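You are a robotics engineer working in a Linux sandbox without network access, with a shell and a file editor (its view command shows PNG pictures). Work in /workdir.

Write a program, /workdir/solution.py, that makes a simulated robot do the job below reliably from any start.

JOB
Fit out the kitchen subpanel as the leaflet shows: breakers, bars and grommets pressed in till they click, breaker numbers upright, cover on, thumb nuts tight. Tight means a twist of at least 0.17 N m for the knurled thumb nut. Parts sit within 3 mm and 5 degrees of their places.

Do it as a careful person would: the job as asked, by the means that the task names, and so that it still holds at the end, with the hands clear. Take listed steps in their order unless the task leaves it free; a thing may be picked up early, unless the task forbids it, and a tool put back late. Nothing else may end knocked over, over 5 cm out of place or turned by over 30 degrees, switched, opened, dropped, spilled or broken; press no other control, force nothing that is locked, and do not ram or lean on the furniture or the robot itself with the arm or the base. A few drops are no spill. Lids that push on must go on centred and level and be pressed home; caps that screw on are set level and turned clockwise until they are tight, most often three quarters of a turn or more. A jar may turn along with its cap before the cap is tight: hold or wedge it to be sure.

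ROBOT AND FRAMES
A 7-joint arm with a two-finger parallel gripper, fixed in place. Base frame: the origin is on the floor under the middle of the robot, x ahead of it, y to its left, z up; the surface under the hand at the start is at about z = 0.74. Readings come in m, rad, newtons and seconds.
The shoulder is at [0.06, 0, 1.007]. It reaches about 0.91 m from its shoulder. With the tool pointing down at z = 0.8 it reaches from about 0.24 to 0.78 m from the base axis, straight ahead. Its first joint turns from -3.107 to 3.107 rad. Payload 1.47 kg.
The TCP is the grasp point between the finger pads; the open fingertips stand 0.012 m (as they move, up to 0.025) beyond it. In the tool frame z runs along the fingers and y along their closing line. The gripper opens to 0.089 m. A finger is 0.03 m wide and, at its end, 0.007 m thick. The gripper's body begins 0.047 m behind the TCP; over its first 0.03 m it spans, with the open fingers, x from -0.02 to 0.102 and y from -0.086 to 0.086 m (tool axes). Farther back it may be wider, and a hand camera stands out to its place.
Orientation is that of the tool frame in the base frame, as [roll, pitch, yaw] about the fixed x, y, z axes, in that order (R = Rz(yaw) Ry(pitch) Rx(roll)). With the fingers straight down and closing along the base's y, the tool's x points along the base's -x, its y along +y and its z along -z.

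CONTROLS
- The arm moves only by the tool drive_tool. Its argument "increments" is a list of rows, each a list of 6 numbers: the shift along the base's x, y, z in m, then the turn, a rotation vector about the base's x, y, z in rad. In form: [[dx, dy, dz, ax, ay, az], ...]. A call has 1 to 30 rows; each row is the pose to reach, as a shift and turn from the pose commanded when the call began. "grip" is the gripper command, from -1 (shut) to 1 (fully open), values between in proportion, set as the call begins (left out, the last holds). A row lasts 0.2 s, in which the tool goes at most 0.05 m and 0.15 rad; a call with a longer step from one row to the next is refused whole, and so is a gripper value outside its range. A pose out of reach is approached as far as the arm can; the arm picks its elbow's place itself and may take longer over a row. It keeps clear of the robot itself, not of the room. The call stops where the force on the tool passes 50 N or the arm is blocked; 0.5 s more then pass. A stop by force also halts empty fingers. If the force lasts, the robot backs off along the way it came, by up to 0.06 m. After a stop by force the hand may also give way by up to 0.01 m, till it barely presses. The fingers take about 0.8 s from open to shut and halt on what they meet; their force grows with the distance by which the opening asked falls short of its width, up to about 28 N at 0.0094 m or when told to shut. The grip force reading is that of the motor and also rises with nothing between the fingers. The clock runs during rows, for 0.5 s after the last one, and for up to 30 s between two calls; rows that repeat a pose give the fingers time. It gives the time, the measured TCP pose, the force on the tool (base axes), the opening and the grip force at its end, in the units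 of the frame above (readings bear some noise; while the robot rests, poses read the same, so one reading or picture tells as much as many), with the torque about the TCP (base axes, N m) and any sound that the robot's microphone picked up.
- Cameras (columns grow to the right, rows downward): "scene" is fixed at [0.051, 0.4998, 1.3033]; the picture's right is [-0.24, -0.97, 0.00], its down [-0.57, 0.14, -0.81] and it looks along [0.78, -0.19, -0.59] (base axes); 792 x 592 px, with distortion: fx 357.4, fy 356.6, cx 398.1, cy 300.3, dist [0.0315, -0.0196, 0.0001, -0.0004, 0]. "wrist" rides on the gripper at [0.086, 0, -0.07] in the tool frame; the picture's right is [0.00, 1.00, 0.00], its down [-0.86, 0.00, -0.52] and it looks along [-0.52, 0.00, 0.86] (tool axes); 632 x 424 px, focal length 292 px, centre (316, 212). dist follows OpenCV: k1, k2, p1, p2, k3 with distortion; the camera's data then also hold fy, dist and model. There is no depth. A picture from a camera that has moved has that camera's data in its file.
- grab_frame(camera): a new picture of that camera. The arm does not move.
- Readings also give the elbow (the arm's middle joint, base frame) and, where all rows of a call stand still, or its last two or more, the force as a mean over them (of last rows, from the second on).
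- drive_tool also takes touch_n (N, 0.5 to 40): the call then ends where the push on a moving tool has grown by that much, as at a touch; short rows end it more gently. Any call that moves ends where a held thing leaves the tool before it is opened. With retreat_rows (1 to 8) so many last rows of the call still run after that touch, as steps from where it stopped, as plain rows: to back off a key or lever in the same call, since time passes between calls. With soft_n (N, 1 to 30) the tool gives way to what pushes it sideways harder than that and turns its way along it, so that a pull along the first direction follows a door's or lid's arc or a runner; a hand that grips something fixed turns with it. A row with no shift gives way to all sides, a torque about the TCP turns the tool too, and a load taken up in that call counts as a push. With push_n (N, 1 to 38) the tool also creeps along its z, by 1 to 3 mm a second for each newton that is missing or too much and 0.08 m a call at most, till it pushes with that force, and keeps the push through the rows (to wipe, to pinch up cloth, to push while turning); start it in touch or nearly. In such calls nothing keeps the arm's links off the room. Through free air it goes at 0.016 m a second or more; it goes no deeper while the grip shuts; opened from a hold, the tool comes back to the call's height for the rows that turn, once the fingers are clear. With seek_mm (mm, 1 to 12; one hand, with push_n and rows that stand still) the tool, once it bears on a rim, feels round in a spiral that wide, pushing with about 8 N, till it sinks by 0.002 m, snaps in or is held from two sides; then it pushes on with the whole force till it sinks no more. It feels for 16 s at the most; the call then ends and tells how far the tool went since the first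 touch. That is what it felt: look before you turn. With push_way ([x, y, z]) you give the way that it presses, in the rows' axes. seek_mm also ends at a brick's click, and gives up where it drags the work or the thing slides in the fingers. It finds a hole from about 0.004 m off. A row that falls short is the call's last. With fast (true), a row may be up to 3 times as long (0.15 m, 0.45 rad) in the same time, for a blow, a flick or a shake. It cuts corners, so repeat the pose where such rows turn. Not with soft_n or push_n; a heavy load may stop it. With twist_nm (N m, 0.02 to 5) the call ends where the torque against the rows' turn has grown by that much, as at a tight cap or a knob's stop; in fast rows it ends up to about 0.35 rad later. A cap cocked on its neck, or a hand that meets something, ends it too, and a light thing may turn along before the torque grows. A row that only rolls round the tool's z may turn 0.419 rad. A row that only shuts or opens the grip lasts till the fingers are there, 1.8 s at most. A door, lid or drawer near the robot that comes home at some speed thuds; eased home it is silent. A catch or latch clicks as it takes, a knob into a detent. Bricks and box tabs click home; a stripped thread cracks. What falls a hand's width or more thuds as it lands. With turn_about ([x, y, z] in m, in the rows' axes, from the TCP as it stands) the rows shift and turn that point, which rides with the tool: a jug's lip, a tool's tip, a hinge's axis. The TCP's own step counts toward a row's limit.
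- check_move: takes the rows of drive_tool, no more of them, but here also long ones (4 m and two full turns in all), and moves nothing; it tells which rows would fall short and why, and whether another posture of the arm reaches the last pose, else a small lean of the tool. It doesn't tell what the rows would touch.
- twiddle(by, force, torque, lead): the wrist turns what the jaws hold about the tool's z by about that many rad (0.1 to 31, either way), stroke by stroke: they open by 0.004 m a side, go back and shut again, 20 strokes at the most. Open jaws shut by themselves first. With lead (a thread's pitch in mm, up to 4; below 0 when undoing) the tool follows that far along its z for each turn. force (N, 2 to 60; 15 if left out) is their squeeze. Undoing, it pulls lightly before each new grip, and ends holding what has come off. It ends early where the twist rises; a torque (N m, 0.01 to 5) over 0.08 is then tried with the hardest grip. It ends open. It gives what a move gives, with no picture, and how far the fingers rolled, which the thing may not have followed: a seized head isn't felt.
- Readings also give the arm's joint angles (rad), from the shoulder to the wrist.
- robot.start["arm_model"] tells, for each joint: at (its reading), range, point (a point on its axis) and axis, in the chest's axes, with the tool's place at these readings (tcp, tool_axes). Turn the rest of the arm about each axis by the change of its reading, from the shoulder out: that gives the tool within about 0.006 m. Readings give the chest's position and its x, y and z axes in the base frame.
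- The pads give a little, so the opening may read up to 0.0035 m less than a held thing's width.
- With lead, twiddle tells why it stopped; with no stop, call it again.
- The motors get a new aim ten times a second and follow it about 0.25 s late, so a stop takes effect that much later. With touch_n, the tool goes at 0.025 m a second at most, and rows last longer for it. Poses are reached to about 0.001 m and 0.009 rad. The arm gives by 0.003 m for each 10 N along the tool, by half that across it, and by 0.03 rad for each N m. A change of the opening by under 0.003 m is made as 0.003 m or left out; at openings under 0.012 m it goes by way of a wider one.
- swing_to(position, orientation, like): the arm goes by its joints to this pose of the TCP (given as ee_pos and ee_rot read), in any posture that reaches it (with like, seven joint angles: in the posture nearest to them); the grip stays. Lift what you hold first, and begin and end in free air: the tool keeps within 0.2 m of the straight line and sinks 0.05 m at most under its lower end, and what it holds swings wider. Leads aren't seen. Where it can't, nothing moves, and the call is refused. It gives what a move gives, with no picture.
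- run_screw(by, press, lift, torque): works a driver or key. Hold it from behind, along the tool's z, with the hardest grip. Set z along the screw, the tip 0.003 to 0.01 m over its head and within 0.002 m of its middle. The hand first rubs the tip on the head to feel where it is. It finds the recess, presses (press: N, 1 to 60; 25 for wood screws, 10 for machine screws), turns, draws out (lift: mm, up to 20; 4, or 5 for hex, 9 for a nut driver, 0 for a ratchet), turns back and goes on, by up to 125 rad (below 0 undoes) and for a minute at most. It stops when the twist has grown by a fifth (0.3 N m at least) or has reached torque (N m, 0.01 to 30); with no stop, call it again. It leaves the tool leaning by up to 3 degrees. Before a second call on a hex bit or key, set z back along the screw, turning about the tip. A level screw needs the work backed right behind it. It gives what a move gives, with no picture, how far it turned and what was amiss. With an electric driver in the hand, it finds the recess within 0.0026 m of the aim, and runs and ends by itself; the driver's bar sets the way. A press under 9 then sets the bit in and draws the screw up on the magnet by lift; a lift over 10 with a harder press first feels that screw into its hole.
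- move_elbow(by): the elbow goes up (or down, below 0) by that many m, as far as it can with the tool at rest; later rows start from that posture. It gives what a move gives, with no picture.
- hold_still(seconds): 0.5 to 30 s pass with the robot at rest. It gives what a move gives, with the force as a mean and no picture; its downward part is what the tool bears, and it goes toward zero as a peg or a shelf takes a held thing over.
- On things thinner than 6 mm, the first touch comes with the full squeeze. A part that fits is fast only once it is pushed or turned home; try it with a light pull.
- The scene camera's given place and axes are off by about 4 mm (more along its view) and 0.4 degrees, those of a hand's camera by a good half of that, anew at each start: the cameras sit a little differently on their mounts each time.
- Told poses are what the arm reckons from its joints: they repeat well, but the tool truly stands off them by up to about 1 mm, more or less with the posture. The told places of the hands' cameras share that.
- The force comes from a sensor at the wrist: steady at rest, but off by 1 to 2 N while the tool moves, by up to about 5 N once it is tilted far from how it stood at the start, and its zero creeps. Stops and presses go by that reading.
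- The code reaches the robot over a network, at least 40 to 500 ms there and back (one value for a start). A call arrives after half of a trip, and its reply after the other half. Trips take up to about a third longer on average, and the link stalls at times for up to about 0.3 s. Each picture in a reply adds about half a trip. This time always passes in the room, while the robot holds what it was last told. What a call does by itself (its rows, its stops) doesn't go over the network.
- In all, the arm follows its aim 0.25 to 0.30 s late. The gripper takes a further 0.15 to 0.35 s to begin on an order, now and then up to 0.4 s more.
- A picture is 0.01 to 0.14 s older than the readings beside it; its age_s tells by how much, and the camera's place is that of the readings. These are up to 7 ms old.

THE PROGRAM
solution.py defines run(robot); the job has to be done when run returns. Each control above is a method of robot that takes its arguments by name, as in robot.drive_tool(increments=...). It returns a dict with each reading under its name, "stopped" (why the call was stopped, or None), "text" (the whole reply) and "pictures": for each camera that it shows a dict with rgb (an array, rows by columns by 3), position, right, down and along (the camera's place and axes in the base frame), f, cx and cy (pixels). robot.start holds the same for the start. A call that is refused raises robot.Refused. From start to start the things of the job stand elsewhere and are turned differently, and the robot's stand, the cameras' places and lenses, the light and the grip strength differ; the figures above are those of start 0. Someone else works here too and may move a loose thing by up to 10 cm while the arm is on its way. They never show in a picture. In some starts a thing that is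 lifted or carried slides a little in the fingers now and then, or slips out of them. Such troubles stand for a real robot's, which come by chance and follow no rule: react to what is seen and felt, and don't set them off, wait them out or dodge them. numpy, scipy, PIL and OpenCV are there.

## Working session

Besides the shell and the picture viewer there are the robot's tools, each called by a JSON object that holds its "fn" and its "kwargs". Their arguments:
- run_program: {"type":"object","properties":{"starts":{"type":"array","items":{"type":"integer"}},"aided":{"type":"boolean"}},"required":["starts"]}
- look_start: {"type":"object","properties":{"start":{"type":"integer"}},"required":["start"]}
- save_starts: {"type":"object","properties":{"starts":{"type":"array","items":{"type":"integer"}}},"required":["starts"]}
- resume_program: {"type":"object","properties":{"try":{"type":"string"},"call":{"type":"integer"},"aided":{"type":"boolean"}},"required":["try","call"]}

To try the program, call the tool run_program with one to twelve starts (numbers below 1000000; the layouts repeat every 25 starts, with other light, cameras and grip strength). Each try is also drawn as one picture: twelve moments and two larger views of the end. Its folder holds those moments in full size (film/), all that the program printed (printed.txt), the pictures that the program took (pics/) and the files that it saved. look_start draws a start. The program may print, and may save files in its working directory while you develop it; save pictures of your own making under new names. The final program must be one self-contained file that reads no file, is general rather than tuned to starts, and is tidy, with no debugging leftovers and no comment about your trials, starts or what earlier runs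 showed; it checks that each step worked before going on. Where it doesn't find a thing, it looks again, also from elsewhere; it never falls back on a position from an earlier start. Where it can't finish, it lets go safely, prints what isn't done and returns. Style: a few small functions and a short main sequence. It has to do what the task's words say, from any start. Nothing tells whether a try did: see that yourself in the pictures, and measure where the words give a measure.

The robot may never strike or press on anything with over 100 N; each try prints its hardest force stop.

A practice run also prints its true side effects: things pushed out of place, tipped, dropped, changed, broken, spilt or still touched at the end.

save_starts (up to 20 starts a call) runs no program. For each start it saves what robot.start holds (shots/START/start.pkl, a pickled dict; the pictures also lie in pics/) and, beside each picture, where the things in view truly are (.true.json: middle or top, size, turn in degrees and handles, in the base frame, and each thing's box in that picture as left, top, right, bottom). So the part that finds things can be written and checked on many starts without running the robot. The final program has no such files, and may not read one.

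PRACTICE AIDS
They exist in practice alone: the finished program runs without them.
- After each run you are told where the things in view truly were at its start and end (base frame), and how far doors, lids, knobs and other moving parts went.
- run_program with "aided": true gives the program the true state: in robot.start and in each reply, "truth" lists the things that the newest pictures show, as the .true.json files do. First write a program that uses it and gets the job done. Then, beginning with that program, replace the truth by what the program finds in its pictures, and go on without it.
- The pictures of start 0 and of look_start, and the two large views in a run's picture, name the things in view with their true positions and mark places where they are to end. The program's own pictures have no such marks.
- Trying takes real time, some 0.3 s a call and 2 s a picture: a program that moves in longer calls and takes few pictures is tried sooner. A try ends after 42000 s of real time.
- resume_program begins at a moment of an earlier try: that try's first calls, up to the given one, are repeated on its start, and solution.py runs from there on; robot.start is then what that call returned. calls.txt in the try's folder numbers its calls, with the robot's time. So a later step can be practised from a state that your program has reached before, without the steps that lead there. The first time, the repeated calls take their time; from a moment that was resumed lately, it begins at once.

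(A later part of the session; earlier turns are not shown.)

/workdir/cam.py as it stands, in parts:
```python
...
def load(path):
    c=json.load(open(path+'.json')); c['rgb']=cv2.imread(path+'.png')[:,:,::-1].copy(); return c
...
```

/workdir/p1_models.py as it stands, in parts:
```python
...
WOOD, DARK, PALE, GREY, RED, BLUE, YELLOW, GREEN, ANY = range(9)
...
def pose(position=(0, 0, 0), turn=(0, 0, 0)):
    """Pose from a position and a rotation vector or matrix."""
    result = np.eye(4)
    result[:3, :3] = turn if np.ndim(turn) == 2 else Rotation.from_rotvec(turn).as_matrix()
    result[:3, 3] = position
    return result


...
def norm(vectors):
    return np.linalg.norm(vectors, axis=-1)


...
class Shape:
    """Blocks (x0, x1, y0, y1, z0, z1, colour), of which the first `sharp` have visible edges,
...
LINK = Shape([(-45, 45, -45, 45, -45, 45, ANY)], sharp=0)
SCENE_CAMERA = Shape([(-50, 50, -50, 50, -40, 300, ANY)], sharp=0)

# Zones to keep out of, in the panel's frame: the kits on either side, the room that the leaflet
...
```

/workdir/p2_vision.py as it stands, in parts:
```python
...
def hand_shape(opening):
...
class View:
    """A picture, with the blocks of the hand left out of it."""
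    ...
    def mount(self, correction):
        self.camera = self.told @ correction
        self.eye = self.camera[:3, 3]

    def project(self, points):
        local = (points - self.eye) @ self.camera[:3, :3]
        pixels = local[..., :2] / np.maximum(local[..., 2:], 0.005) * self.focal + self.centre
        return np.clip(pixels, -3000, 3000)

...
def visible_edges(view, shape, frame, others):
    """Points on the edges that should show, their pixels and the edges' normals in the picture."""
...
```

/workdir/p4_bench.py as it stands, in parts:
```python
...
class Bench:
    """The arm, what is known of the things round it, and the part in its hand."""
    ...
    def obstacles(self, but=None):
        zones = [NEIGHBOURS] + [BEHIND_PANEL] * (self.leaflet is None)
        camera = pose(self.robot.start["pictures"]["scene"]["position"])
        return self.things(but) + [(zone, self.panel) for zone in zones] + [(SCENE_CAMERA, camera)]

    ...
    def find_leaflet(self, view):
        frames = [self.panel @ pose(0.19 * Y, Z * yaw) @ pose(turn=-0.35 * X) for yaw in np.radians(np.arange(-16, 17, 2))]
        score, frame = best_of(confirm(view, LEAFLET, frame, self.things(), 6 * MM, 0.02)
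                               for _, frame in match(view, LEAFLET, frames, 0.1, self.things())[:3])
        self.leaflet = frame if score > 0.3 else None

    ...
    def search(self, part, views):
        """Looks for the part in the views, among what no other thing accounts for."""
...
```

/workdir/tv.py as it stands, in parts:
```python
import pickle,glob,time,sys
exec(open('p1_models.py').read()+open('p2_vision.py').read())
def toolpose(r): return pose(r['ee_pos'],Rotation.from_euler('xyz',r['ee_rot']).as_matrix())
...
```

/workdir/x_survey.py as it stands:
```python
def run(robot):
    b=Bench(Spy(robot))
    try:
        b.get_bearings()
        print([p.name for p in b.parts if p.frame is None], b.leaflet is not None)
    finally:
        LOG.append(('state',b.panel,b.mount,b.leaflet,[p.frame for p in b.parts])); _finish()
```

View /workdir/v/a.png

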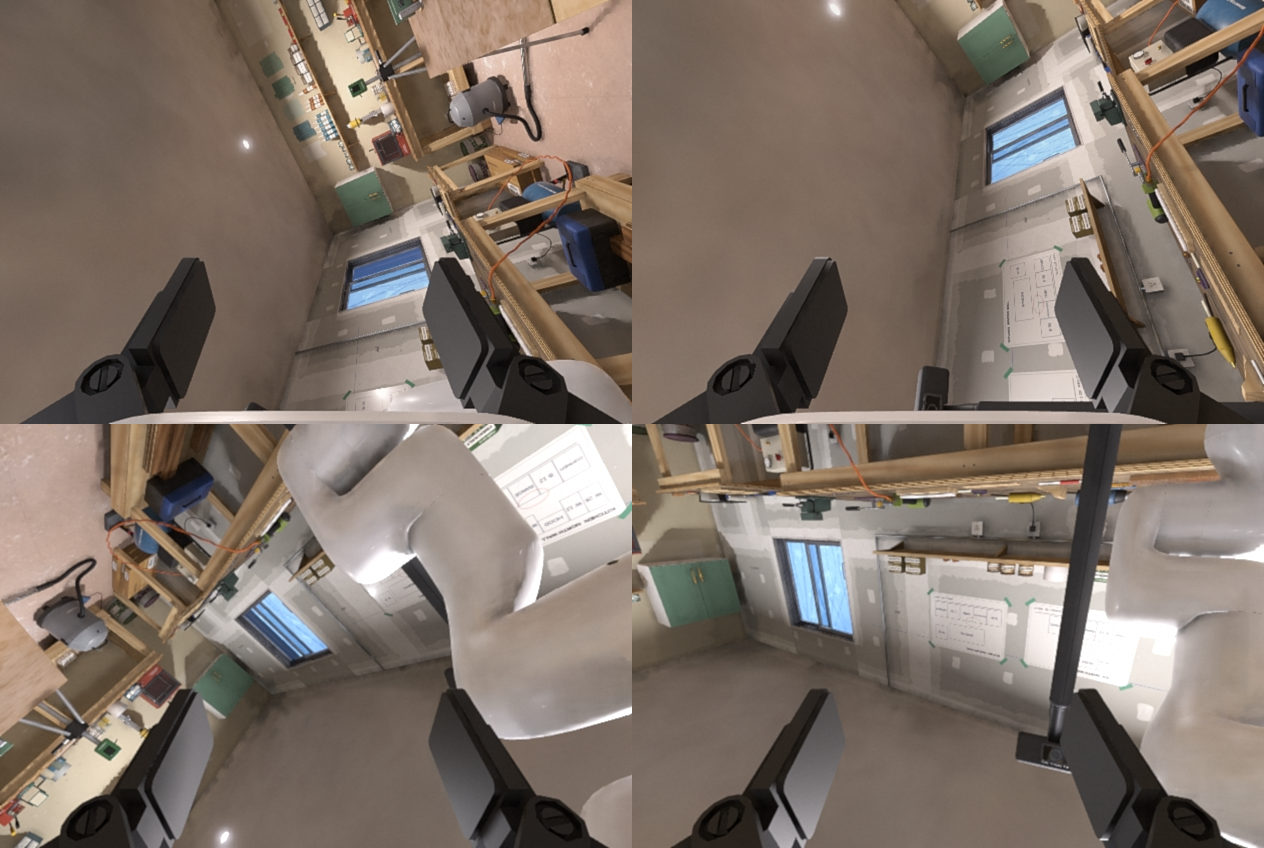

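```bash
cd /workdir && python3 - <<'E'
s=open('p4_bench.py').read()
s=s.replace('''        camera = pose(self.robot.start["pictures"]["scene"]["position"])
''','').replace(" + [(SCENE_CAMERA, camera)]","")
open('p4_bench.py','w').write(s)
s=open('p1_models.py').read()
s=s.replace('''SCENE_CAMERA = Shape([(-50, 50, -50, 50, -40, 300, ANY)], sharp=0)
''','')
open('p1_models.py','w').write(s)
E
cat p1_models.py p2_vision.py p3_arm.py p4_bench.py dev.py x_survey.py > solution.py
```

```text
(no output)
```

{"fn": "run_program", "kwargs": {"starts": [0,1,2,4,5,7,8,9,11,12,13,14]}}

```text
start 0: the program ran to its end; ended at 24 s after 14 calls; force stops 0; side effects: none; picture: runs/010_start0/film.png
truly, at the start (base frame, m): steel panel cover middle [0.485, -0.133, 0.764], turned -90.0 degrees; grey double breaker middle [0.689, 0.384, 0.771], turned -6.0 degrees; red breaker middle [0.406, 0.348, 0.752], turned -85.0 degrees; blue breaker middle [0.417, 0.452, 0.752], turned -162.0 degrees; red breaker middle [0.587, 0.517, 0.752], turned -135.0 degrees; yellow breaker middle [0.527, 0.354, 0.752], turned -38.0 degrees; white neutral bar middle [0.684, -0.007, 0.747], turned 167.0 degrees; green ground bar middle [0.76, -0.155, 0.747], turned 50.0 degrees; cable grommet middle [0.668, -0.155, 0.748], turned 61.0 degrees; cable grommet middle [0.612, -0.017, 0.748], turned -110.0 degrees; knurled thumb nut middle [0.776, 0.419, 0.748], turned 120.0 degrees; knurled thumb nut middle [0.529, 0.438, 0.748], turned 94.0 degrees; chrome bell cover middle [0.45, -0.35, 0.758], turned -90.0 degrees; chrome bell cover middle [0.54, -0.35, 0.758], turned -90.0 degrees; brass bonnet nut middle [0.45, -0.425, 0.747], turned -90.0 degrees; brass bonnet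 nut middle [0.53, -0.425, 0.747], turned -90.0 degrees
truly, at the end (base frame, m): steel panel cover middle [0.485, -0.133, 0.764], turned -90.0 degrees; grey double breaker middle [0.689, 0.384, 0.771], turned -6.0 degrees; red breaker middle [0.406, 0.348, 0.752], turned -85.0 degrees; blue breaker middle [0.417, 0.452, 0.752], turned -162.0 degrees; red breaker middle [0.587, 0.517, 0.752], turned -135.0 degrees; yellow breaker middle [0.527, 0.354, 0.752], turned -38.0 degrees; white neutral bar middle [0.684, -0.007, 0.747], turned 167.0 degrees; green ground bar middle [0.76, -0.155, 0.747], turned 50.0 degrees; cable grommet middle [0.668, -0.155, 0.748], turned 61.0 degrees; cable grommet middle [0.612, -0.017, 0.748], turned -110.0 degrees; knurled thumb nut middle [0.776, 0.419, 0.748], turned 120.0 degrees; knurled thumb nut middle [0.529, 0.438, 0.748], turned 94.0 degrees; chrome bell cover middle [0.54, -0.35, 0.758], turned -90.0 degrees; ribbed spout collar middle [0.62, -0.415, 0.755], turned -90.0 degrees; brass bonnet nut middle [0.53, -0.425, 0.747], turned -90.0 degrees; chrome bell cover middle [0.45, -0.35, 0.758], turned -90.0 degrees
[] True

start 1: the program ran to its end; ended at 21 s after 14 calls; force stops 0; side effects: none; picture: runs/010_start1/film.png
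truly, at the start (base frame, m): steel panel cover middle [0.557, 0.078, 0.763], turned -49.0 degrees; grey double breaker middle [0.122, 0.629, 0.771], turned -154.0 degrees; red breaker middle [0.411, 0.476, 0.771], turned -126.0 degrees; blue breaker middle [0.351, 0.688, 0.752], turned -74.0 degrees; red breaker middle [0.216, 0.477, 0.752], turned -146.0 degrees; yellow breaker middle [0.098, 0.42, 0.752], turned 121.0 degrees; white neutral bar middle [0.28, 0.214, 0.747], turned -51.0 degrees; green ground bar middle [0.516, 0.295, 0.747], turned -130.0 degrees; cable grommet middle [0.477, 0.389, 0.748], turned -127.0 degrees; cable grommet middle [0.735, 0.23, 0.748], turned -68.0 degrees; knurled thumb nut middle [0.317, 0.597, 0.748], turned -53.0 degrees; knurled thumb nut middle [0.057, 0.526, 0.748], turned 34.0 degrees; chrome bell cover middle [0.636, -0.071, 0.758], turned -45.0 degrees; chrome bell cover middle [0.7, -0.007, 0.758], turned -45.0 degrees
truly, at the end (base frame, m): steel panel cover middle [0.557, 0.078, 0.763], turned -49.0 degrees; grey double breaker middle [0.122, 0.629, 0.771], turned -154.0 degrees; red breaker middle [0.411, 0.476, 0.771], turned -126.0 degrees; blue breaker middle [0.351, 0.688, 0.752], turned -74.0 degrees; red breaker middle [0.216, 0.477, 0.752], turned -146.0 degrees; yellow breaker middle [0.098, 0.42, 0.752], turned 121.0 degrees; white neutral bar middle [0.28, 0.214, 0.747], turned -51.0 degrees; green ground bar middle [0.516, 0.295, 0.747], turned -130.0 degrees; cable grommet middle [0.477, 0.389, 0.748], turned -127.0 degrees; cable grommet middle [0.735, 0.23, 0.748], turned -68.0 degrees; knurled thumb nut middle [0.317, 0.597, 0.748], turned -53.0 degrees; knurled thumb nut middle [0.057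, 0.526, 0.748], turned 34.0 degrees; subpanel leaflet middle [0.606, 0.504, 0.873], turned -39.0 degrees; chrome bell cover middle [0.7, -0.007, 0.758], turned -45.0 degrees; ribbed spout collar middle [0.803, 0.004, 0.755], turned -45.0 degrees; chrome bell cover middle [0.636, -0.071, 0.758], turned -45.0 degrees
[] True

start 2: the program ran to its end; ended at 19 s after 15 calls; force stops 0; side effects: none; picture: runs/010_start2/film.png
truly, at the start (base frame, m): steel panel cover middle [0.427, 0.047, 0.764], turned -84.0 degrees; grey double breaker middle [0.577, 0.573, 0.771], turned -168.0 degrees; red breaker middle [0.353, 0.665, 0.752], turned 0.0 degrees; blue breaker middle [0.423, 0.567, 0.752], turned -126.0 degrees; red breaker middle [0.623, 0.32, 0.771], turned -176.0 degrees; yellow breaker middle [0.351, 0.448, 0.752], turned 148.0 degrees; white neutral bar middle [0.569, 0.118, 0.755], turned -90.0 degrees; green ground bar middle [0.724, -0.056, 0.747], turned 62.0 degrees; cable grommet middle [0.637, 0.189, 0.748], turned -109.0 degrees; cable grommet middle [0.732, 0.092, 0.748], turned -7.0 degrees; knurled thumb nut middle [0.55, 0.491, 0.748], turned -39.0 degrees; knurled thumb nut middle [0.51, 0.562, 0.748], turned -34.0 degrees; chrome bell cover middle [0.4, -0.2, 0.758], turned -90.0 degrees; chrome bell cover middle [0.49, -0.2, 0.758], turned -90.0 degrees; brass bonnet nut middle [0.4, -0.275, 0.747], turned -90.0 degrees; brass bonnet nut middle [0.48, -0.275, 0.747], turned -90.0 degrees
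truly, at the end (base frame, m): steel panel cover middle [0.427, 0.047, 0.764], turned -84.0 degrees; grey double breaker middle [0.577, 0.573, 0.771], turned -168.0 degrees; red breaker middle [0.353, 0.665, 0.752], turned 0.0 degrees; blue breaker middle [0.423, 0.567, 0.752], turned -126.0 degrees; red breaker middle [0.623, 0.32, 0.771], turned -176.0 degrees; yellow breaker middle [0.351, 0.448, 0.752], turned 148.0 degrees; white neutral bar middle [0.569, 0.118, 0.755], turned -90.0 degrees; green ground bar middle [0.724, -0.056, 0.747], turned 62.0 degrees; cable grommet middle [0.637, 0.189, 0.748], turned -109.0 degrees; cable grommet middle [0.732, 0.092, 0.748], turned -7.0 degrees; knurled thumb nut middle [0.55, 0.491, 0.748], turned -39.0 degrees; knurled thumb nut middle [0.51, 0.562, 0.748], turned -34.0 degrees; chrome bell cover middle [0.49, -0.2, 0.758], turned -90.0 degrees; ribbed spout collar middle [0.57, -0.265, 0.755], turned -90.0 degrees; brass bonnet nut middle [0.48, -0.275, 0.747], turned -90.0 degrees; chrome bell cover middle [0.4, -0.2, 0.758], turned -90.0 degrees
['yellow breaker', 'white bar'] True

start 4: the program ran to its end; ended at 24 s after 15 calls; force stops 0; side effects: none; picture: runs/010_start4/film.png
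truly, at the start (base frame, m): steel panel cover middle [0.535, -0.183, 0.764], turned -90.0 degrees; grey double breaker middle [0.603, 0.342, 0.771], turned 172.0 degrees; red breaker middle [0.464, 0.291, 0.752], turned 86.0 degrees; blue breaker middle [0.759, 0.42, 0.752], turned -6.0 degrees; red breaker middle [0.496, 0.43, 0.752], turned -177.0 degrees; yellow breaker middle [0.519, 0.358, 0.771], turned -93.0 degrees; white neutral bar middle [0.734, -0.343, 0.747], turned -66.0 degrees; green ground bar middle [0.739, -0.221, 0.747], turned 142.0 degrees; cable grommet middle [0.695, -0.118, 0.748], turned 100.0 degrees; cable grommet middle [0.661, -0.206, 0.748], turned 44.0 degrees; knurled thumb nut middle [0.737, 0.027, 0.748], turned 56.0 degrees; knurled thumb nut middle [0.678, 0.336, 0.748], turned -124.0 degrees
truly, at the end (base frame, m): steel panel cover middle [0.535, -0.183, 0.764], turned -90.0 degrees; grey double breaker middle [0.603, 0.342, 0.771], turned 172.0 degrees; red breaker middle [0.464, 0.291, 0.752], turned 86.0 degrees; blue breaker middle [0.759, 0.42, 0.752], turned -6.0 degrees; red breaker middle [0.496, 0.43, 0.752], turned -177.0 degrees; yellow breaker middle [0.519, 0.358, 0.771], turned -93.0 degrees; white neutral bar middle [0.734, -0.343, 0.747], turned -66.0 degrees; green ground bar middle [0.739, -0.221, 0.747], turned 142.0 degrees; cable grommet middle [0.695, -0.118, 0.748], turned 100.0 degrees; cable grommet middle [0.661, -0.206, 0.748], turned 44.0 degrees; knurled thumb nut middle [0.737, 0.027, 0.748], turned 56.0 degrees; knurled thumb nut middle [0.678, 0.336, 0.748], turned -124.0 degrees; chrome bell cover middle [0.59, -0.4, 0.758], turned -90.0 degrees; ribbed spout collar middle [0.67,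 -0.465, 0.755], turned -90.0 degrees; subpanel leaflet middle [0.877, 0.122, 0.873], turned -89.0 degrees; chrome bell cover middle [0.5, -0.4, 0.758], turned -90.0 degrees
[] True

start 5: the program ran to its end; ended at 27 s after 14 calls; force stops 0; side effects: none; picture: runs/010_start5/film.png
truly, at the start (base frame, m): steel panel cover middle [0.508, 0.108, 0.764], turned -45.0 degrees; grey double breaker middle [0.185, 0.591, 0.771], turned 38.0 degrees; red breaker middle [0.257, 0.512, 0.752], turned -49.0 degrees; blue breaker middle [0.255, 0.756, 0.752], turned 31.0 degrees; red breaker middle [0.159, 0.45, 0.752], turned -59.0 degrees; yellow breaker middle [0.07, 0.496, 0.752], turned 122.0 degrees; white neutral bar middle [0.599, 0.277, 0.747], turned -63.0 degrees; green ground bar middle [0.274, 0.21, 0.747], turned -1.0 degrees; cable grommet middle [0.54, 0.347, 0.748], turned -32.0 degrees; cable grommet middle [0.741, 0.258, 0.748], turned 154.0 degrees; knurled thumb nut middle [0.24, 0.631, 0.748], turned -12.0 degrees; knurled thumb nut middle [0.243, 0.276, 0.748], turned 53.0 degrees
truly, at the end (base frame, m): steel panel cover middle [0.508, 0.108, 0.764], turned -45.0 degrees; grey double breaker middle [0.185, 0.591, 0.771], turned 38.0 degrees; red breaker middle [0.257, 0.512, 0.752], turned -49.0 degrees; blue breaker middle [0.255, 0.756, 0.752], turned 31.0 degrees; red breaker middle [0.159, 0.45, 0.752], turned -59.0 degrees; yellow breaker middle [0.07, 0.496, 0.752], turned 122.0 degrees; white neutral bar middle [0.599, 0.277, 0.747], turned -63.0 degrees; green ground bar middle [0.274, 0.21, 0.747], turned -1.0 degrees; cable grommet middle [0.54, 0.347, 0.748], turned -32.0 degrees; cable grommet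 middle [0.741, 0.258, 0.748], turned 154.0 degrees; knurled thumb nut middle [0.24, 0.631, 0.748], turned -12.0 degrees; knurled thumb nut middle [0.243, 0.276, 0.748], turned 53.0 degrees; chrome bell cover middle [0.7, -0.007, 0.758], turned -45.0 degrees; ribbed spout collar middle [0.803, 0.004, 0.755], turned -45.0 degrees; chrome bell cover middle [0.636, -0.071, 0.758], turned -45.0 degrees; brass bonnet nut middle [0.746, -0.067, 0.747], turned -45.0 degrees
[] True

start 7: the program ran to its end; ended at 20 s after 14 calls; force stops 0; side effects: none; picture: runs/010_start7/film.png
truly, at the start (base frame, m): steel panel cover middle [0.437, 0.249, 0.764], turned -45.0 degrees; grey double breaker middle [0.054, 0.785, 0.771], turned -152.0 degrees; red breaker middle [0.047, 0.524, 0.752], turned 154.0 degrees; blue breaker middle [-0.004, 0.619, 0.752], turned -93.0 degrees; red breaker middle [0.192, 0.809, 0.752], turned 38.0 degrees; yellow breaker middle [0.104, 0.434, 0.752], turned 60.0 degrees; white neutral bar middle [0.455, 0.414, 0.747], turned -48.0 degrees; green ground bar middle [0.596, 0.408, 0.747], turned -46.0 degrees; cable grommet middle [0.178, 0.394, 0.748], turned 126.0 degrees; cable grommet middle [0.64, 0.289, 0.748], turned 97.0 degrees; knurled thumb nut middle [0.084, 0.663, 0.748], turned 91.0 degrees; knurled thumb nut middle [0.198, 0.657, 0.748], turned -84.0 degrees; chrome bell cover middle [0.566, 0.071, 0.758], turned -45.0 degrees; chrome bell cover middle [0.629, 0.134, 0.758], turned -45.0 degrees; brass bonnet nut middle [0.619, 0.018, 0.747], turned -45.0 degrees; brass bonnet nut middle [0.675, 0.074, 0.747], turned -45.0 degrees
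truly, at the end (base frame, m): steel panel cover middle [0.437, 0.249, 0.764], turned -45.0 degrees; grey double breaker middle [0.054, 0.785, 0.771], turned -152.0 degrees; red breaker middle [0.047, 0.524, 0.752], turned 154.0 degrees; blue breaker middle [-0.004, 0.619, 0.752], turned -93.0 degrees; red breaker middle [0.192, 0.809, 0.752], turned 38.0 degrees; yellow breaker middle [0.104, 0.434, 0.752], turned 60.0 degrees; white neutral bar middle [0.455, 0.414, 0.747], turned -48.0 degrees; green ground bar middle [0.596, 0.408, 0.747], turned -46.0 degrees; cable grommet middle [0.178, 0.394, 0.748], turned 126.0 degrees; cable grommet middle [0.64, 0.289, 0.748], turned 97.0 degrees; knurled thumb nut middle [0.084, 0.663, 0.748], turned 91.0 degrees; knurled thumb nut middle [0.198, 0.657, 0.748], turned -84.0 degrees; chrome bell cover middle [0.629, 0.134, 0.758], turned -45.0 degrees; ribbed spout collar middle [0.732, 0.145, 0.755], turned -45.0 degrees; subpanel leaflet middle [0.48, 0.678, 0.873], turned -42.0 degrees; chrome bell cover middle [0.566, 0.071, 0.758], turned -45.0 degrees
[] True

start 8: the program ran to its end; ended at 22 s after 14 calls; force stops 0; side effects: none; picture: runs/010_start8/film.png
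truly, at the start (base frame, m): steel panel cover middle [0.385, -0.133, 0.764], turned -90.0 degrees; grey double breaker middle [0.34, 0.432, 0.771], turned 28.0 degrees; red breaker middle [0.552, 0.341, 0.752], turned 23.0 degrees; blue breaker middle [0.59, 0.455, 0.752], turned 139.0 degrees; red breaker middle [0.47, 0.506, 0.752], turned -34.0 degrees; yellow breaker middle [0.309, 0.301, 0.752], turned 148.0 degrees; white neutral bar middle [0.734, -0.15, 0.747], turned -89.0 degrees; green ground bar middle [0.521, -0.113, 0.747], turned 69.0 degrees; cable grommet middle [0.286, 0.026, 0.748], turned -16.0 degrees; cable grommet middle [0.594, -0.165, 0.748], turned 18.0 degrees; knurled thumb nut middle [0.575, 0.061, 0.748], turned -27.0 degrees; knurled thumb nut middle [0.463, 0.311, 0.748], turned -65.0 degrees; chrome bell cover middle [0.44, -0.35, 0.758], turned -90.0 degrees; chrome bell cover middle [0.35, -0.35, 0.758], turned -90.0 degrees; brass bonnet nut middle [0.43, -0.425, 0.747], turned -90.0 degrees; ribbed spout collar middle [0.52, -0.415, 0.755], turned -90.0 degrees
truly, at the end (base frame, m): steel panel cover middle [0.385, -0.133, 0.764], turned -90.0 degrees; grey double breaker middle [0.34, 0.432, 0.771], turned 28.0 degrees; red breaker middle [0.552, 0.341, 0.752], turned 23.0 degrees; blue breaker middle [0.59, 0.455, 0.752], turned 139.0 degrees; red breaker middle [0.47, 0.506, 0.752], turned -34.0 degrees; yellow breaker middle [0.309, 0.301, 0.752], turned 148.0 degrees; white neutral bar middle [0.734, -0.15, 0.747], turned -89.0 degrees; green ground bar middle [0.521, -0.113, 0.747], turned 69.0 degrees; cable grommet middle [0.286, 0.026, 0.748], turned -16.0 degrees; cable grommet middle [0.594, -0.165, 0.748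], turned 18.0 degrees; knurled thumb nut middle [0.575, 0.061, 0.748], turned -27.0 degrees; knurled thumb nut middle [0.463, 0.311, 0.748], turned -65.0 degrees; chrome bell cover middle [0.44, -0.35, 0.758], turned -90.0 degrees; ribbed spout collar middle [0.52, -0.415, 0.755], turned -90.0 degrees; subpanel leaflet middle [0.736, 0.132, 0.873], turned -92.0 degrees; chrome bell cover middle [0.35, -0.35, 0.758], turned -90.0 degrees
[] True

start 9: the program ran to its end; ended at 26 s after 16 calls; force stops 0; side effects: none; picture: runs/010_start9/film.png
truly, at the start (base frame, m): steel panel cover middle [0.528, 0.076, 0.764], turned -40.0 degrees; grey double breaker middle [0.307, 0.725, 0.771], turned -125.0 degrees; red breaker middle [0.15, 0.346, 0.752], turned 166.0 degrees; blue breaker middle [0.243, 0.494, 0.752], turned 140.0 degrees; red breaker middle [0.059, 0.403, 0.752], turned 78.0 degrees; yellow breaker middle [0.155, 0.541, 0.752], turned -142.0 degrees; white neutral bar middle [0.674, 0.283, 0.747], turned 128.0 degrees; green ground bar middle [0.744, 0.213, 0.747], turned 5.0 degrees; cable grommet middle [0.289, 0.208, 0.748], turned 172.0 degrees; cable grommet middle [0.494, 0.373, 0.748], turned 55.0 degrees; knurled thumb nut middle [0.194, 0.602, 0.748], turned 3.0 degrees; knurled thumb nut middle [0.092, 0.483, 0.748], turned -134.0 degrees
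truly, at the end (base frame, m): steel panel cover middle [0.528, 0.076, 0.764], turned -40.0 degrees; grey double breaker middle [0.307, 0.725, 0.771], turned -125.0 degrees; red breaker middle [0.15, 0.346, 0.752], turned 166.0 degrees; blue breaker middle [0.243, 0.494, 0.752], turned 140.0 degrees; red breaker middle [0.059, 0.403, 0.752], turned 78.0 degrees; yellow breaker middle [0.155, 0.541, 0.752], turned -142.0 degrees; white neutral bar middle [0.674, 0.283, 0.747], turned 128.0 degrees; green ground bar middle [0.744, 0.213, 0.747], turned 5.0 degrees; cable grommet middle [0.289, 0.208, 0.748], turned 172.0 degrees; cable grommet middle [0.494, 0.373, 0.748], turned 55.0 degrees; knurled thumb nut middle [0.194, 0.602, 0.748], turned 3.0 degrees; knurled thumb nut middle [0.092, 0.483, 0.748], turned -134.0 degrees; chrome bell cover middle [0.7, -0.007, 0.758], turned -45.0 degrees; ribbed spout collar middle [0.803, 0.004, 0.755], turned -45.0 degrees; chrome bell cover middle [0.636, -0.071, 0.758], turned -45.0 degrees; subpanel leaflet middle [0.529, 0.544, 0.873], turned -42.0 degrees
['left red breaker', 'right red breaker'] True

start 11: the program ran to its end; ended at 22 s after 14 calls; force stops 0; side effects: none; picture: runs/010_start11/film.png
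truly, at the start (base frame, m): steel panel cover middle [0.437, 0.249, 0.764], turned -45.0 degrees; grey double breaker middle [0.155, 0.41, 0.771], turned -138.0 degrees; red breaker middle [0.019, 0.604, 0.752], turned 20.0 degrees; blue breaker middle [0.051, 0.774, 0.752], turned 64.0 degrees; red breaker middle [0.225, 0.688, 0.752], turned -54.0 degrees; yellow breaker middle [0.098, 0.679, 0.752], turned 93.0 degrees; white neutral bar middle [0.55, 0.368, 0.747], turned 44.0 degrees; green ground bar middle [0.485, 0.431, 0.747], turned -127.0 degrees; cable grommet middle [0.69, 0.415, 0.748], turned -48.0 degrees; cable grommet middle [0.407, 0.558, 0.748], turned -30.0 degrees; knurled thumb nut middle [0.311, 0.649, 0.748], turned 120.0 degrees; knurled thumb nut middle [0.214, 0.8, 0.748], turned 135.0 degrees; subpanel leaflet middle [0.487, 0.689, 0.873], turned -50.0 degrees
truly, at the end (base frame, m): steel panel cover middle [0.437, 0.249, 0.764], turned -45.0 degrees; grey double breaker middle [0.155, 0.41, 0.771], turned -138.0 degrees; red breaker middle [0.019, 0.604, 0.752], turned 20.0 degrees; blue breaker middle [0.051, 0.774, 0.752], turned 64.0 degrees; red breaker middle [0.225, 0.688, 0.752], turned -54.0 degrees; yellow breaker middle [0.098, 0.679, 0.752], turned 93.0 degrees; white neutral bar middle [0.55, 0.368, 0.747], turned 44.0 degrees; green ground bar middle [0.485, 0.431, 0.747], turned -127.0 degrees; cable grommet middle [0.69, 0.415, 0.748], turned -48.0 degrees; cable grommet middle [0.407, 0.558, 0.748], turned -30.0 degrees; knurled thumb nut middle [0.311, 0.649, 0.748], turned 120.0 degrees; knurled thumb nut middle [0.214, 0.8, 0.748], turned 135.0 degrees; chrome bell cover middle [0.629, 0.134, 0.758], turned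 -45.0 degrees; ribbed spout collar middle [0.732, 0.145, 0.755], turned -45.0 degrees; subpanel leaflet middle [0.487, 0.689, 0.873], turned -50.0 degrees; chrome bell cover middle [0.566, 0.071, 0.758], turned -45.0 degrees
[] True

start 12: the program ran to its end; ended at 22 s after 15 calls; force stops 0; side effects: none; picture: runs/010_start12/film.png
truly, at the start (base frame, m): steel panel cover middle [0.435, -0.083, 0.764], turned -90.0 degrees; grey double breaker middle [0.506, 0.423, 0.771], turned -97.0 degrees; red breaker middle [0.369, 0.37, 0.771], turned -105.0 degrees; blue breaker middle [0.405, 0.534, 0.752], turned -27.0 degrees; red breaker middle [0.353, 0.225, 0.752], turned -176.0 degrees; yellow breaker middle [0.388, 0.436, 0.752], turned 82.0 degrees; white neutral bar middle [0.688, -0.143, 0.747], turned -118.0 degrees; green ground bar middle [0.593, -0.021, 0.747], turned -68.0 degrees; cable grommet middle [0.619, 0.256, 0.748], turned -81.0 degrees; cable grommet middle [0.611, 0.165, 0.748], turned -96.0 degrees; knurled thumb nut middle [0.639, 0.483, 0.748], turned 110.0 degrees; knurled thumb nut middle [0.623, 0.352, 0.748], turned -76.0 degrees
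truly, at the end (base frame, m): steel panel cover middle [0.435, -0.083, 0.764], turned -90.0 degrees; grey double breaker middle [0.506, 0.423, 0.771], turned -97.0 degrees; red breaker middle [0.369, 0.37, 0.771], turned -105.0 degrees; blue breaker middle [0.405, 0.534, 0.752], turned -27.0 degrees; red breaker middle [0.353, 0.225, 0.752], turned -176.0 degrees; yellow breaker middle [0.388, 0.436, 0.752], turned 82.0 degrees; white neutral bar middle [0.688, -0.143, 0.747], turned -118.0 degrees; green ground bar middle [0.593, -0.021, 0.747], turned -68.0 degrees; cable grommet middle [0.619, 0.256, 0.748], turned -81.0 degrees; cable grommet middle [0.611, 0.165, 0.748], turned -96.0 degrees; knurled thumb nut middle [0.639, 0.483, 0.748], turned 110.0 degrees; knurled thumb nut middle [0.623, 0.352, 0.748], turned -76.0 degrees; chrome bell cover middle [0.49, -0.3, 0.758], turned -90.0 degrees; ribbed spout collar middle [0.57, -0.365, 0.755], turned -90.0 degrees; chrome bell cover middle [0.4, -0.3, 0.758], turned -90.0 degrees; brass bonnet nut middle [0.48, -0.375, 0.747], turned -90.0 degrees
[] True

start 13: the program ran to its end; ended at 24 s after 17 calls; force stops 0; side effects: none; picture: runs/010_start13/film.png
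truly, at the start (base frame, m): steel panel cover middle [0.284, -0.402, 0.764], turned -135.0 degrees; grey double breaker middle [0.79, -0.171, 0.771], turned -48.0 degrees; red breaker middle [0.631, 0.025, 0.752], turned 63.0 degrees; blue breaker middle [0.717, 0.093, 0.752], turned -97.0 degrees; red breaker middle [0.783, -0.061, 0.752], turned 123.0 degrees; yellow breaker middle [0.67, -0.112, 0.752], turned 2.0 degrees; white neutral bar middle [0.396, -0.193, 0.747], turned -138.0 degrees; green ground bar middle [0.428, -0.514, 0.747], turned 119.0 degrees; cable grommet middle [0.37, -0.605, 0.748], turned -113.0 degrees; cable grommet middle [0.475, -0.46, 0.748], turned -104.0 degrees; knurled thumb nut middle [0.719, -0.23, 0.748], turned 20.0 degrees; knurled thumb nut middle [0.515, -0.08, 0.748], turned 56.0 degrees; chrome bell cover middle [0.106, -0.53, 0.758], turned -135.0 degrees; chrome bell cover middle [0.17, -0.594, 0.758], turned -135.0 degrees; brass bonnet nut middle [0.053, -0.583, 0.747], turned -135.0 degrees; brass bonnet nut middle [0.11, -0.64, 0.747], turned -135.0 degrees
truly, at the end (base frame, m): steel panel cover middle [0.284, -0.402, 0.764], turned -135.0 degrees; grey double breaker middle [0.79, -0.171, 0.771], turned -48.0 degrees; red breaker middle [0.631, 0.025, 0.752], turned 63.0 degrees; blue breaker middle [0.717, 0.093, 0.752], turned -97.0 degrees; red breaker middle [0.783, -0.061, 0.752], turned 123.0 degrees; yellow breaker middle [0.67, -0.112, 0.752], turned 2.0 degrees; white neutral bar middle [0.396, -0.193, 0.747], turned -138.0 degrees; green ground bar middle [0.428, -0.514, 0.747], turned 119.0 degrees; cable grommet middle [0.37, -0.605, 0.748], turned -113.0 degrees; cable grommet middle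 [0.475, -0.46, 0.748], turned -104.0 degrees; knurled thumb nut middle [0.719, -0.23, 0.748], turned 20.0 degrees; knurled thumb nut middle [0.515, -0.08, 0.748], turned 56.0 degrees; chrome bell cover middle [0.17, -0.594, 0.758], turned -135.0 degrees; ribbed spout collar middle [0.18, -0.697, 0.755], turned -135.0 degrees; subpanel leaflet middle [0.689, -0.508, 0.873], turned -129.0 degrees; brass bonnet nut middle [0.11, -0.64, 0.747], turned -135.0 degrees
['white bar'] True

start 14: the program ran to its end; ended at 24 s after 14 calls; force stops 0; side effects: none; picture: runs/010_start14/film.png
truly, at the start (base frame, m): steel panel cover middle [0.408, 0.206, 0.764], turned -36.0 degrees; grey double breaker middle [0.062, 0.527, 0.771], turned 159.0 degrees; red breaker middle [0.202, 0.767, 0.752], turned -73.0 degrees; blue breaker middle [0.108, 0.749, 0.752], turned -5.0 degrees; red breaker middle [0.13, 0.605, 0.752], turned 50.0 degrees; yellow breaker middle [0.037, 0.704, 0.752], turned -80.0 degrees; white neutral bar middle [0.671, 0.294, 0.747], turned -162.0 degrees; green ground bar middle [0.592, 0.353, 0.747], turned -26.0 degrees; cable grommet middle [0.468, 0.371, 0.748], turned -28.0 degrees; cable grommet middle [0.569, 0.261, 0.748], turned 138.0 degrees; knurled thumb nut middle [0.111, 0.411, 0.748], turned 149.0 degrees; knurled thumb nut middle [0.008, 0.573, 0.748], turned -28.0 degrees; chrome bell cover middle [0.566, 0.0, 0.758], turned -45.0 degrees; chrome bell cover middle [0.629, 0.064, 0.758], turned -45.0 degrees; brass bonnet nut middle [0.619, -0.053, 0.747], turned -45.0 degrees; brass bonnet nut middle [0.675, 0.004, 0.747], turned -45.0 degrees
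truly, at the end (base frame, m): steel panel cover middle [0.408, 0.206, 0.764], turned -36.0 degrees; grey double breaker middle [0.062, 0.527, 0.771], turned 159.0 degrees; red breaker middle [0.202, 0.767, 0.752], turned -73.0 degrees; blue breaker middle [0.108, 0.749, 0.752], turned -5.0 degrees; red breaker middle [0.13, 0.605, 0.752], turned 50.0 degrees; yellow breaker middle [0.037, 0.704, 0.752], turned -80.0 degrees; white neutral bar middle [0.671, 0.294, 0.747], turned -162.0 degrees; green ground bar middle [0.592, 0.353, 0.747], turned -26.0 degrees; cable grommet middle [0.468, 0.371, 0.748], turned -28.0 degrees; cable grommet middle [0.569, 0.261, 0.748], turned 138.0 degrees; knurled thumb nut middle [0.111, 0.411, 0.748], turned 149.0 degrees; knurled thumb nut middle [0.008, 0.573, 0.748], turned -28.0 degrees; chrome bell cover middle [0.629, 0.064, 0.758], turned -45.0 degrees; ribbed spout collar middle [0.732, 0.074, 0.755], turned -45.0 degrees; brass bonnet nut middle [0.675, 0.004, 0.747], turned -45.0 degrees; chrome bell cover middle [0.566, 0.0, 0.758], turned -45.0 degrees
[] True
```

```bash
cd /workdir && cat > lib.py <<'E'
import pickle,glob,time,sys,json,os
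exec(''.join(open(f).read() for f in sorted(glob.glob('p[1-9]_*.py'))))
class Fake:
    class Refused(Exception): pass
    def __init__(s,st): s.start=st
def start_of(s): return pickle.load(open(f'shots/{s%25}/start.pkl','rb'))
def truth(s):
    T={}
    for f in glob.glob(f'shots/{s%25}/pics/*.true.json'):
        J=json.load(open(f))
        for t in (J if isinstance(J,list) else J['things']): T[t['name'],tuple(t['centre'])]=t
    return list(T.values())
def toolpose(r): return pose(r['ee_pos'],Rotation.from_euler('xyz',r['ee_rot']).as_matrix())
def run_views(d,mount=np.eye(4),only=None):
    L=pickle.load(open(d+'/log.pkl','rb')); F=sorted(glob.glob(d+'/pics/*_wrist.png'))[1:]; V={}
    P=[l for l in L if l[0]=='pic']
    for l,f in zip(P,F[-len(P):] if len(F)>len(P) else F):
        if only is not None and l[1] not in only: continue
        p=dict(l[2]); p['rgb']=cv2.imread(f)[:,:,::-1]; V[l[1]]=View(p,mount,(hand_shape(l[3]['width']),toolpose(l[3])))
    return V,L
def bgr(v,k=1,g=.8): return cv2.resize(np.uint8(255*(v.rgb/255)**g)[:,:,::-1],None,fx=k,fy=k,interpolation=cv2.INTER_CUBIC)
def draw(im,v,shape,frame,others=(),k=1,col=(0,255,0)):
    for p in visible_edges(v,shape,frame,others)[1]: cv2.circle(im,tuple(np.int32(((p+.5)*k-.5)*8)),4,col,-1,shift=3)
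def sheet(o,n=10,f='v/a.png'):
    o=o+[o[0]*0]*(-len(o)%n); cv2.imwrite(f,np.vstack([np.hstack(o[i:i+n]) for i in range(0,len(o),n)]))
def crop(v,sh,fr,txt,c,size=190,oth=(),dr=True):
    px=v.project(np.array(c)); r=int(sh.size*.62*v.focal/((c-v.eye)@v.camera[:3,2]))+3; k=size/(2*r)
    M=np.array([[k,0,size/2-k*px[0]],[0,k,size/2-k*px[1]]]); im=cv2.warpAffine(bgr(v,g=.7),M,(size,size),flags=cv2.INTER_CUBIC)
    if fr is not None and dr:
        for p in visible_edges(v,sh,fr,oth)[1]: cv2.circle(im,tuple(np.int32((M@np.r_[p,1])*8)),5,(0,255,0),-1,shift=3)
    cv2.putText(im,txt,(2,12),0,.42,(0,0,0),3);cv2.putText(im,txt,(2,12),0,.42,(255,255,255),1); return im
def key(p): return {'left':p.name.split()[1] if ' ' in p.name else '','right':p.name.split()[-1 if 'red' not in p.name else 1] if ' ' in p.name else ''}.get(p.name.split()[0],p.name.split()[0]).replace('nut','thumb').replace('cover','panel cover')
E
cat > ts.py <<'E'
from lib import *
S=pickle.load(open('v/states.pkl','rb')) if os.path.exists('v/states.pkl') else {}
for d in sys.argv[1:]:
    s=int(d.split('start')[1]); V,L=run_views(d); _,panel,mount,leaf,frames=[l for l in L if l[0]=='state'][0]; T=truth(s)
    b=Bench(Fake(start_of(s))); b.panel,b.mount=panel,mount; vs=list(V.values())[:7]
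    for v in vs: v.mount(mount)
    t=time.time(); b.find_leaflet(vs[0])
    sc={}
    _r=recognise
    for p in sorted(b.parts,key=lambda p:(p.shape.key==GREY,-p.shape.size)):
        got=[]
        def recognise(*a,**k):
            r=_r(*a,**k); got.append(r[0]); return r
        b.search(p,vs[:1]+vs[3:]); sc[p.name]=max(got,default=0)
    recognise=_r; o=[]
    for p in b.parts:
        c=[np.array(x['centre']) for x in T if key(p) in x['name']]
        e='MISS' if p.frame is None else f'{min([norm(p.middle-x) for x in c],default=np.nan)*1e3:.0f}'
        o.append(f"{p.name[:2]}{p.name.split()[-1][:3]}:{sc[p.name]:.2f}/{e}")
    lf=[x for x in T if 'subpanel leaf' in x['name']]
    le='' if not lf or b.leaflet is None else (np.round((b.leaflet[:2,3]+.0965*b.leaflet[:2,1]/norm(b.leaflet[:2,1])-lf[0]['centre'][:2])*1e3),round(np.degrees(np.arctan2(b.leaflet[1,0],b.leaflet[0,0]))-lf[0]['yaw']))
    print(s,f'{time.time()-t:.0f}s',round(panel[2,3],4),*o,le)
    S[s%25]=(panel,b.leaflet,[p.frame for p in b.parts])
pickle.dump(S,open('v/states.pkl','wb'))
E
python3 ts.py runs/010_start*; cat > sv.py <<'E'
from lib import *
o=[]
for a in sys.argv[1:]:
    d,i=a.split(':'); V,L=run_views(glob.glob(f'runs/{d}')[0]); vs=list(V.values())
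    o+=[bgr(vs[int(k)]) for k in i.split(',')]
sheet(o,3)
E
python3 sv.py 010_start2:0,3,5 010_start9:0,3,4 010_start13:0,1,5
```

```text
0 13s 0.7406 grbre:0.00/2 lebre:0.00/1 blbre:0.00/0 ribre:0.00/1 yebre:0.00/1 whbar:0.00/2 grbar:0.00/2 legro:0.00/1 rigro:0.00/1 cocov:0.00/1 lenut:0.00/2 rinut:0.00/1 
1 18s 0.7407 grbre:0.00/2 lebre:0.00/1 blbre:0.00/2 ribre:0.00/1 yebre:0.00/1 whbar:0.00/1 grbar:0.00/1 legro:0.00/1 rigro:0.00/3 cocov:0.00/1 lenut:0.00/2 rinut:0.00/2 
11 14s 0.7405 grbre:0.00/1 lebre:0.00/1 blbre:0.00/1 ribre:0.00/2 yebre:0.00/1 whbar:0.00/1 grbar:0.00/1 legro:0.00/1 rigro:0.00/1 cocov:0.00/1 lenut:0.00/1 rinut:0.00/1 (array([3., 2.]), 0)
12 11s 0.7397 grbre:0.00/1 lebre:0.00/2 blbre:0.00/1 ribre:0.00/1 yebre:0.00/0 whbar:0.00/2 grbar:0.00/1 legro:0.00/1 rigro:0.00/0 cocov:0.00/1 lenut:0.00/0 rinut:0.00/0 
13 23s 0.7404 grbre:0.00/2 lebre:0.00/2 blbre:0.00/1 ribre:0.00/1 yebre:0.00/1 whbar:0.00/MISS grbar:0.00/1 legro:0.00/1 rigro:0.00/3 cocov:0.00/1 lenut:0.00/2 rinut:0.00/0 
14 15s 0.7405 grbre:0.00/1 lebre:0.00/1 blbre:0.00/1 ribre:0.00/2 yebre:0.00/0 whbar:0.00/2 grbar:0.00/1 legro:0.00/2 rigro:0.00/1 cocov:0.00/2 lenut:0.00/1 rinut:0.00/1 
2 26s 0.7415 grbre:0.00/2 lebre:0.00/1 blbre:0.00/1 ribre:0.00/2 yebre:0.00/MISS whbar:0.00/MISS grbar:0.00/2 legro:0.00/2 rigro:0.00/2 cocov:0.00/1 lenut:0.00/2 rinut:0.00/2 
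4 13s 0.7401 grbre:0.00/1 lebre:0.00/0 blbre:0.00/0 ribre:0.00/1 yebre:0.00/0 whbar:0.00/1 grbar:0.00/0 legro:0.00/1 rigro:0.00/0 cocov:0.00/1 lenut:0.00/0 rinut:0.00/1 
5 10s 0.7399 grbre:0.00/1 lebre:0.00/0 blbre:0.00/1 ribre:0.00/1 yebre:0.00/1 whbar:0.00/0 grbar:0.00/1 legro:0.00/0 rigro:0.00/0 cocov:0.00/0 lenut:0.00/1 rinut:0.00/1 
7 12s 0.7404 grbre:0.00/1 lebre:0.00/1 blbre:0.00/1 ribre:0.00/2 yebre:0.00/1 whbar:0.00/2 grbar:0.00/1 legro:0.00/1 rigro:0.00/1 cocov:0.00/1 lenut:0.00/1 rinut:0.00/1 
8 8s 0.7407 grbre:0.00/1 lebre:0.00/1 blbre:0.00/1 ribre:0.00/1 yebre:0.00/1 whbar:0.00/1 grbar:0.00/1 legro:0.00/1 rigro:0.00/1 cocov:0.00/2 lenut:0.00/1 rinut:0.00/1 
9 12s 0.7393 grbre:0.00/2 lebre:0.00/MISS blbre:0.00/2 ribre:0.00/MISS yebre:0.00/2 whbar:0.00/1 grbar:0.00/1 legro:0.00/2 rigro:0.00/2 cocov:0.00/1 lenut:0.00/2 rinut:0.00/2 
```

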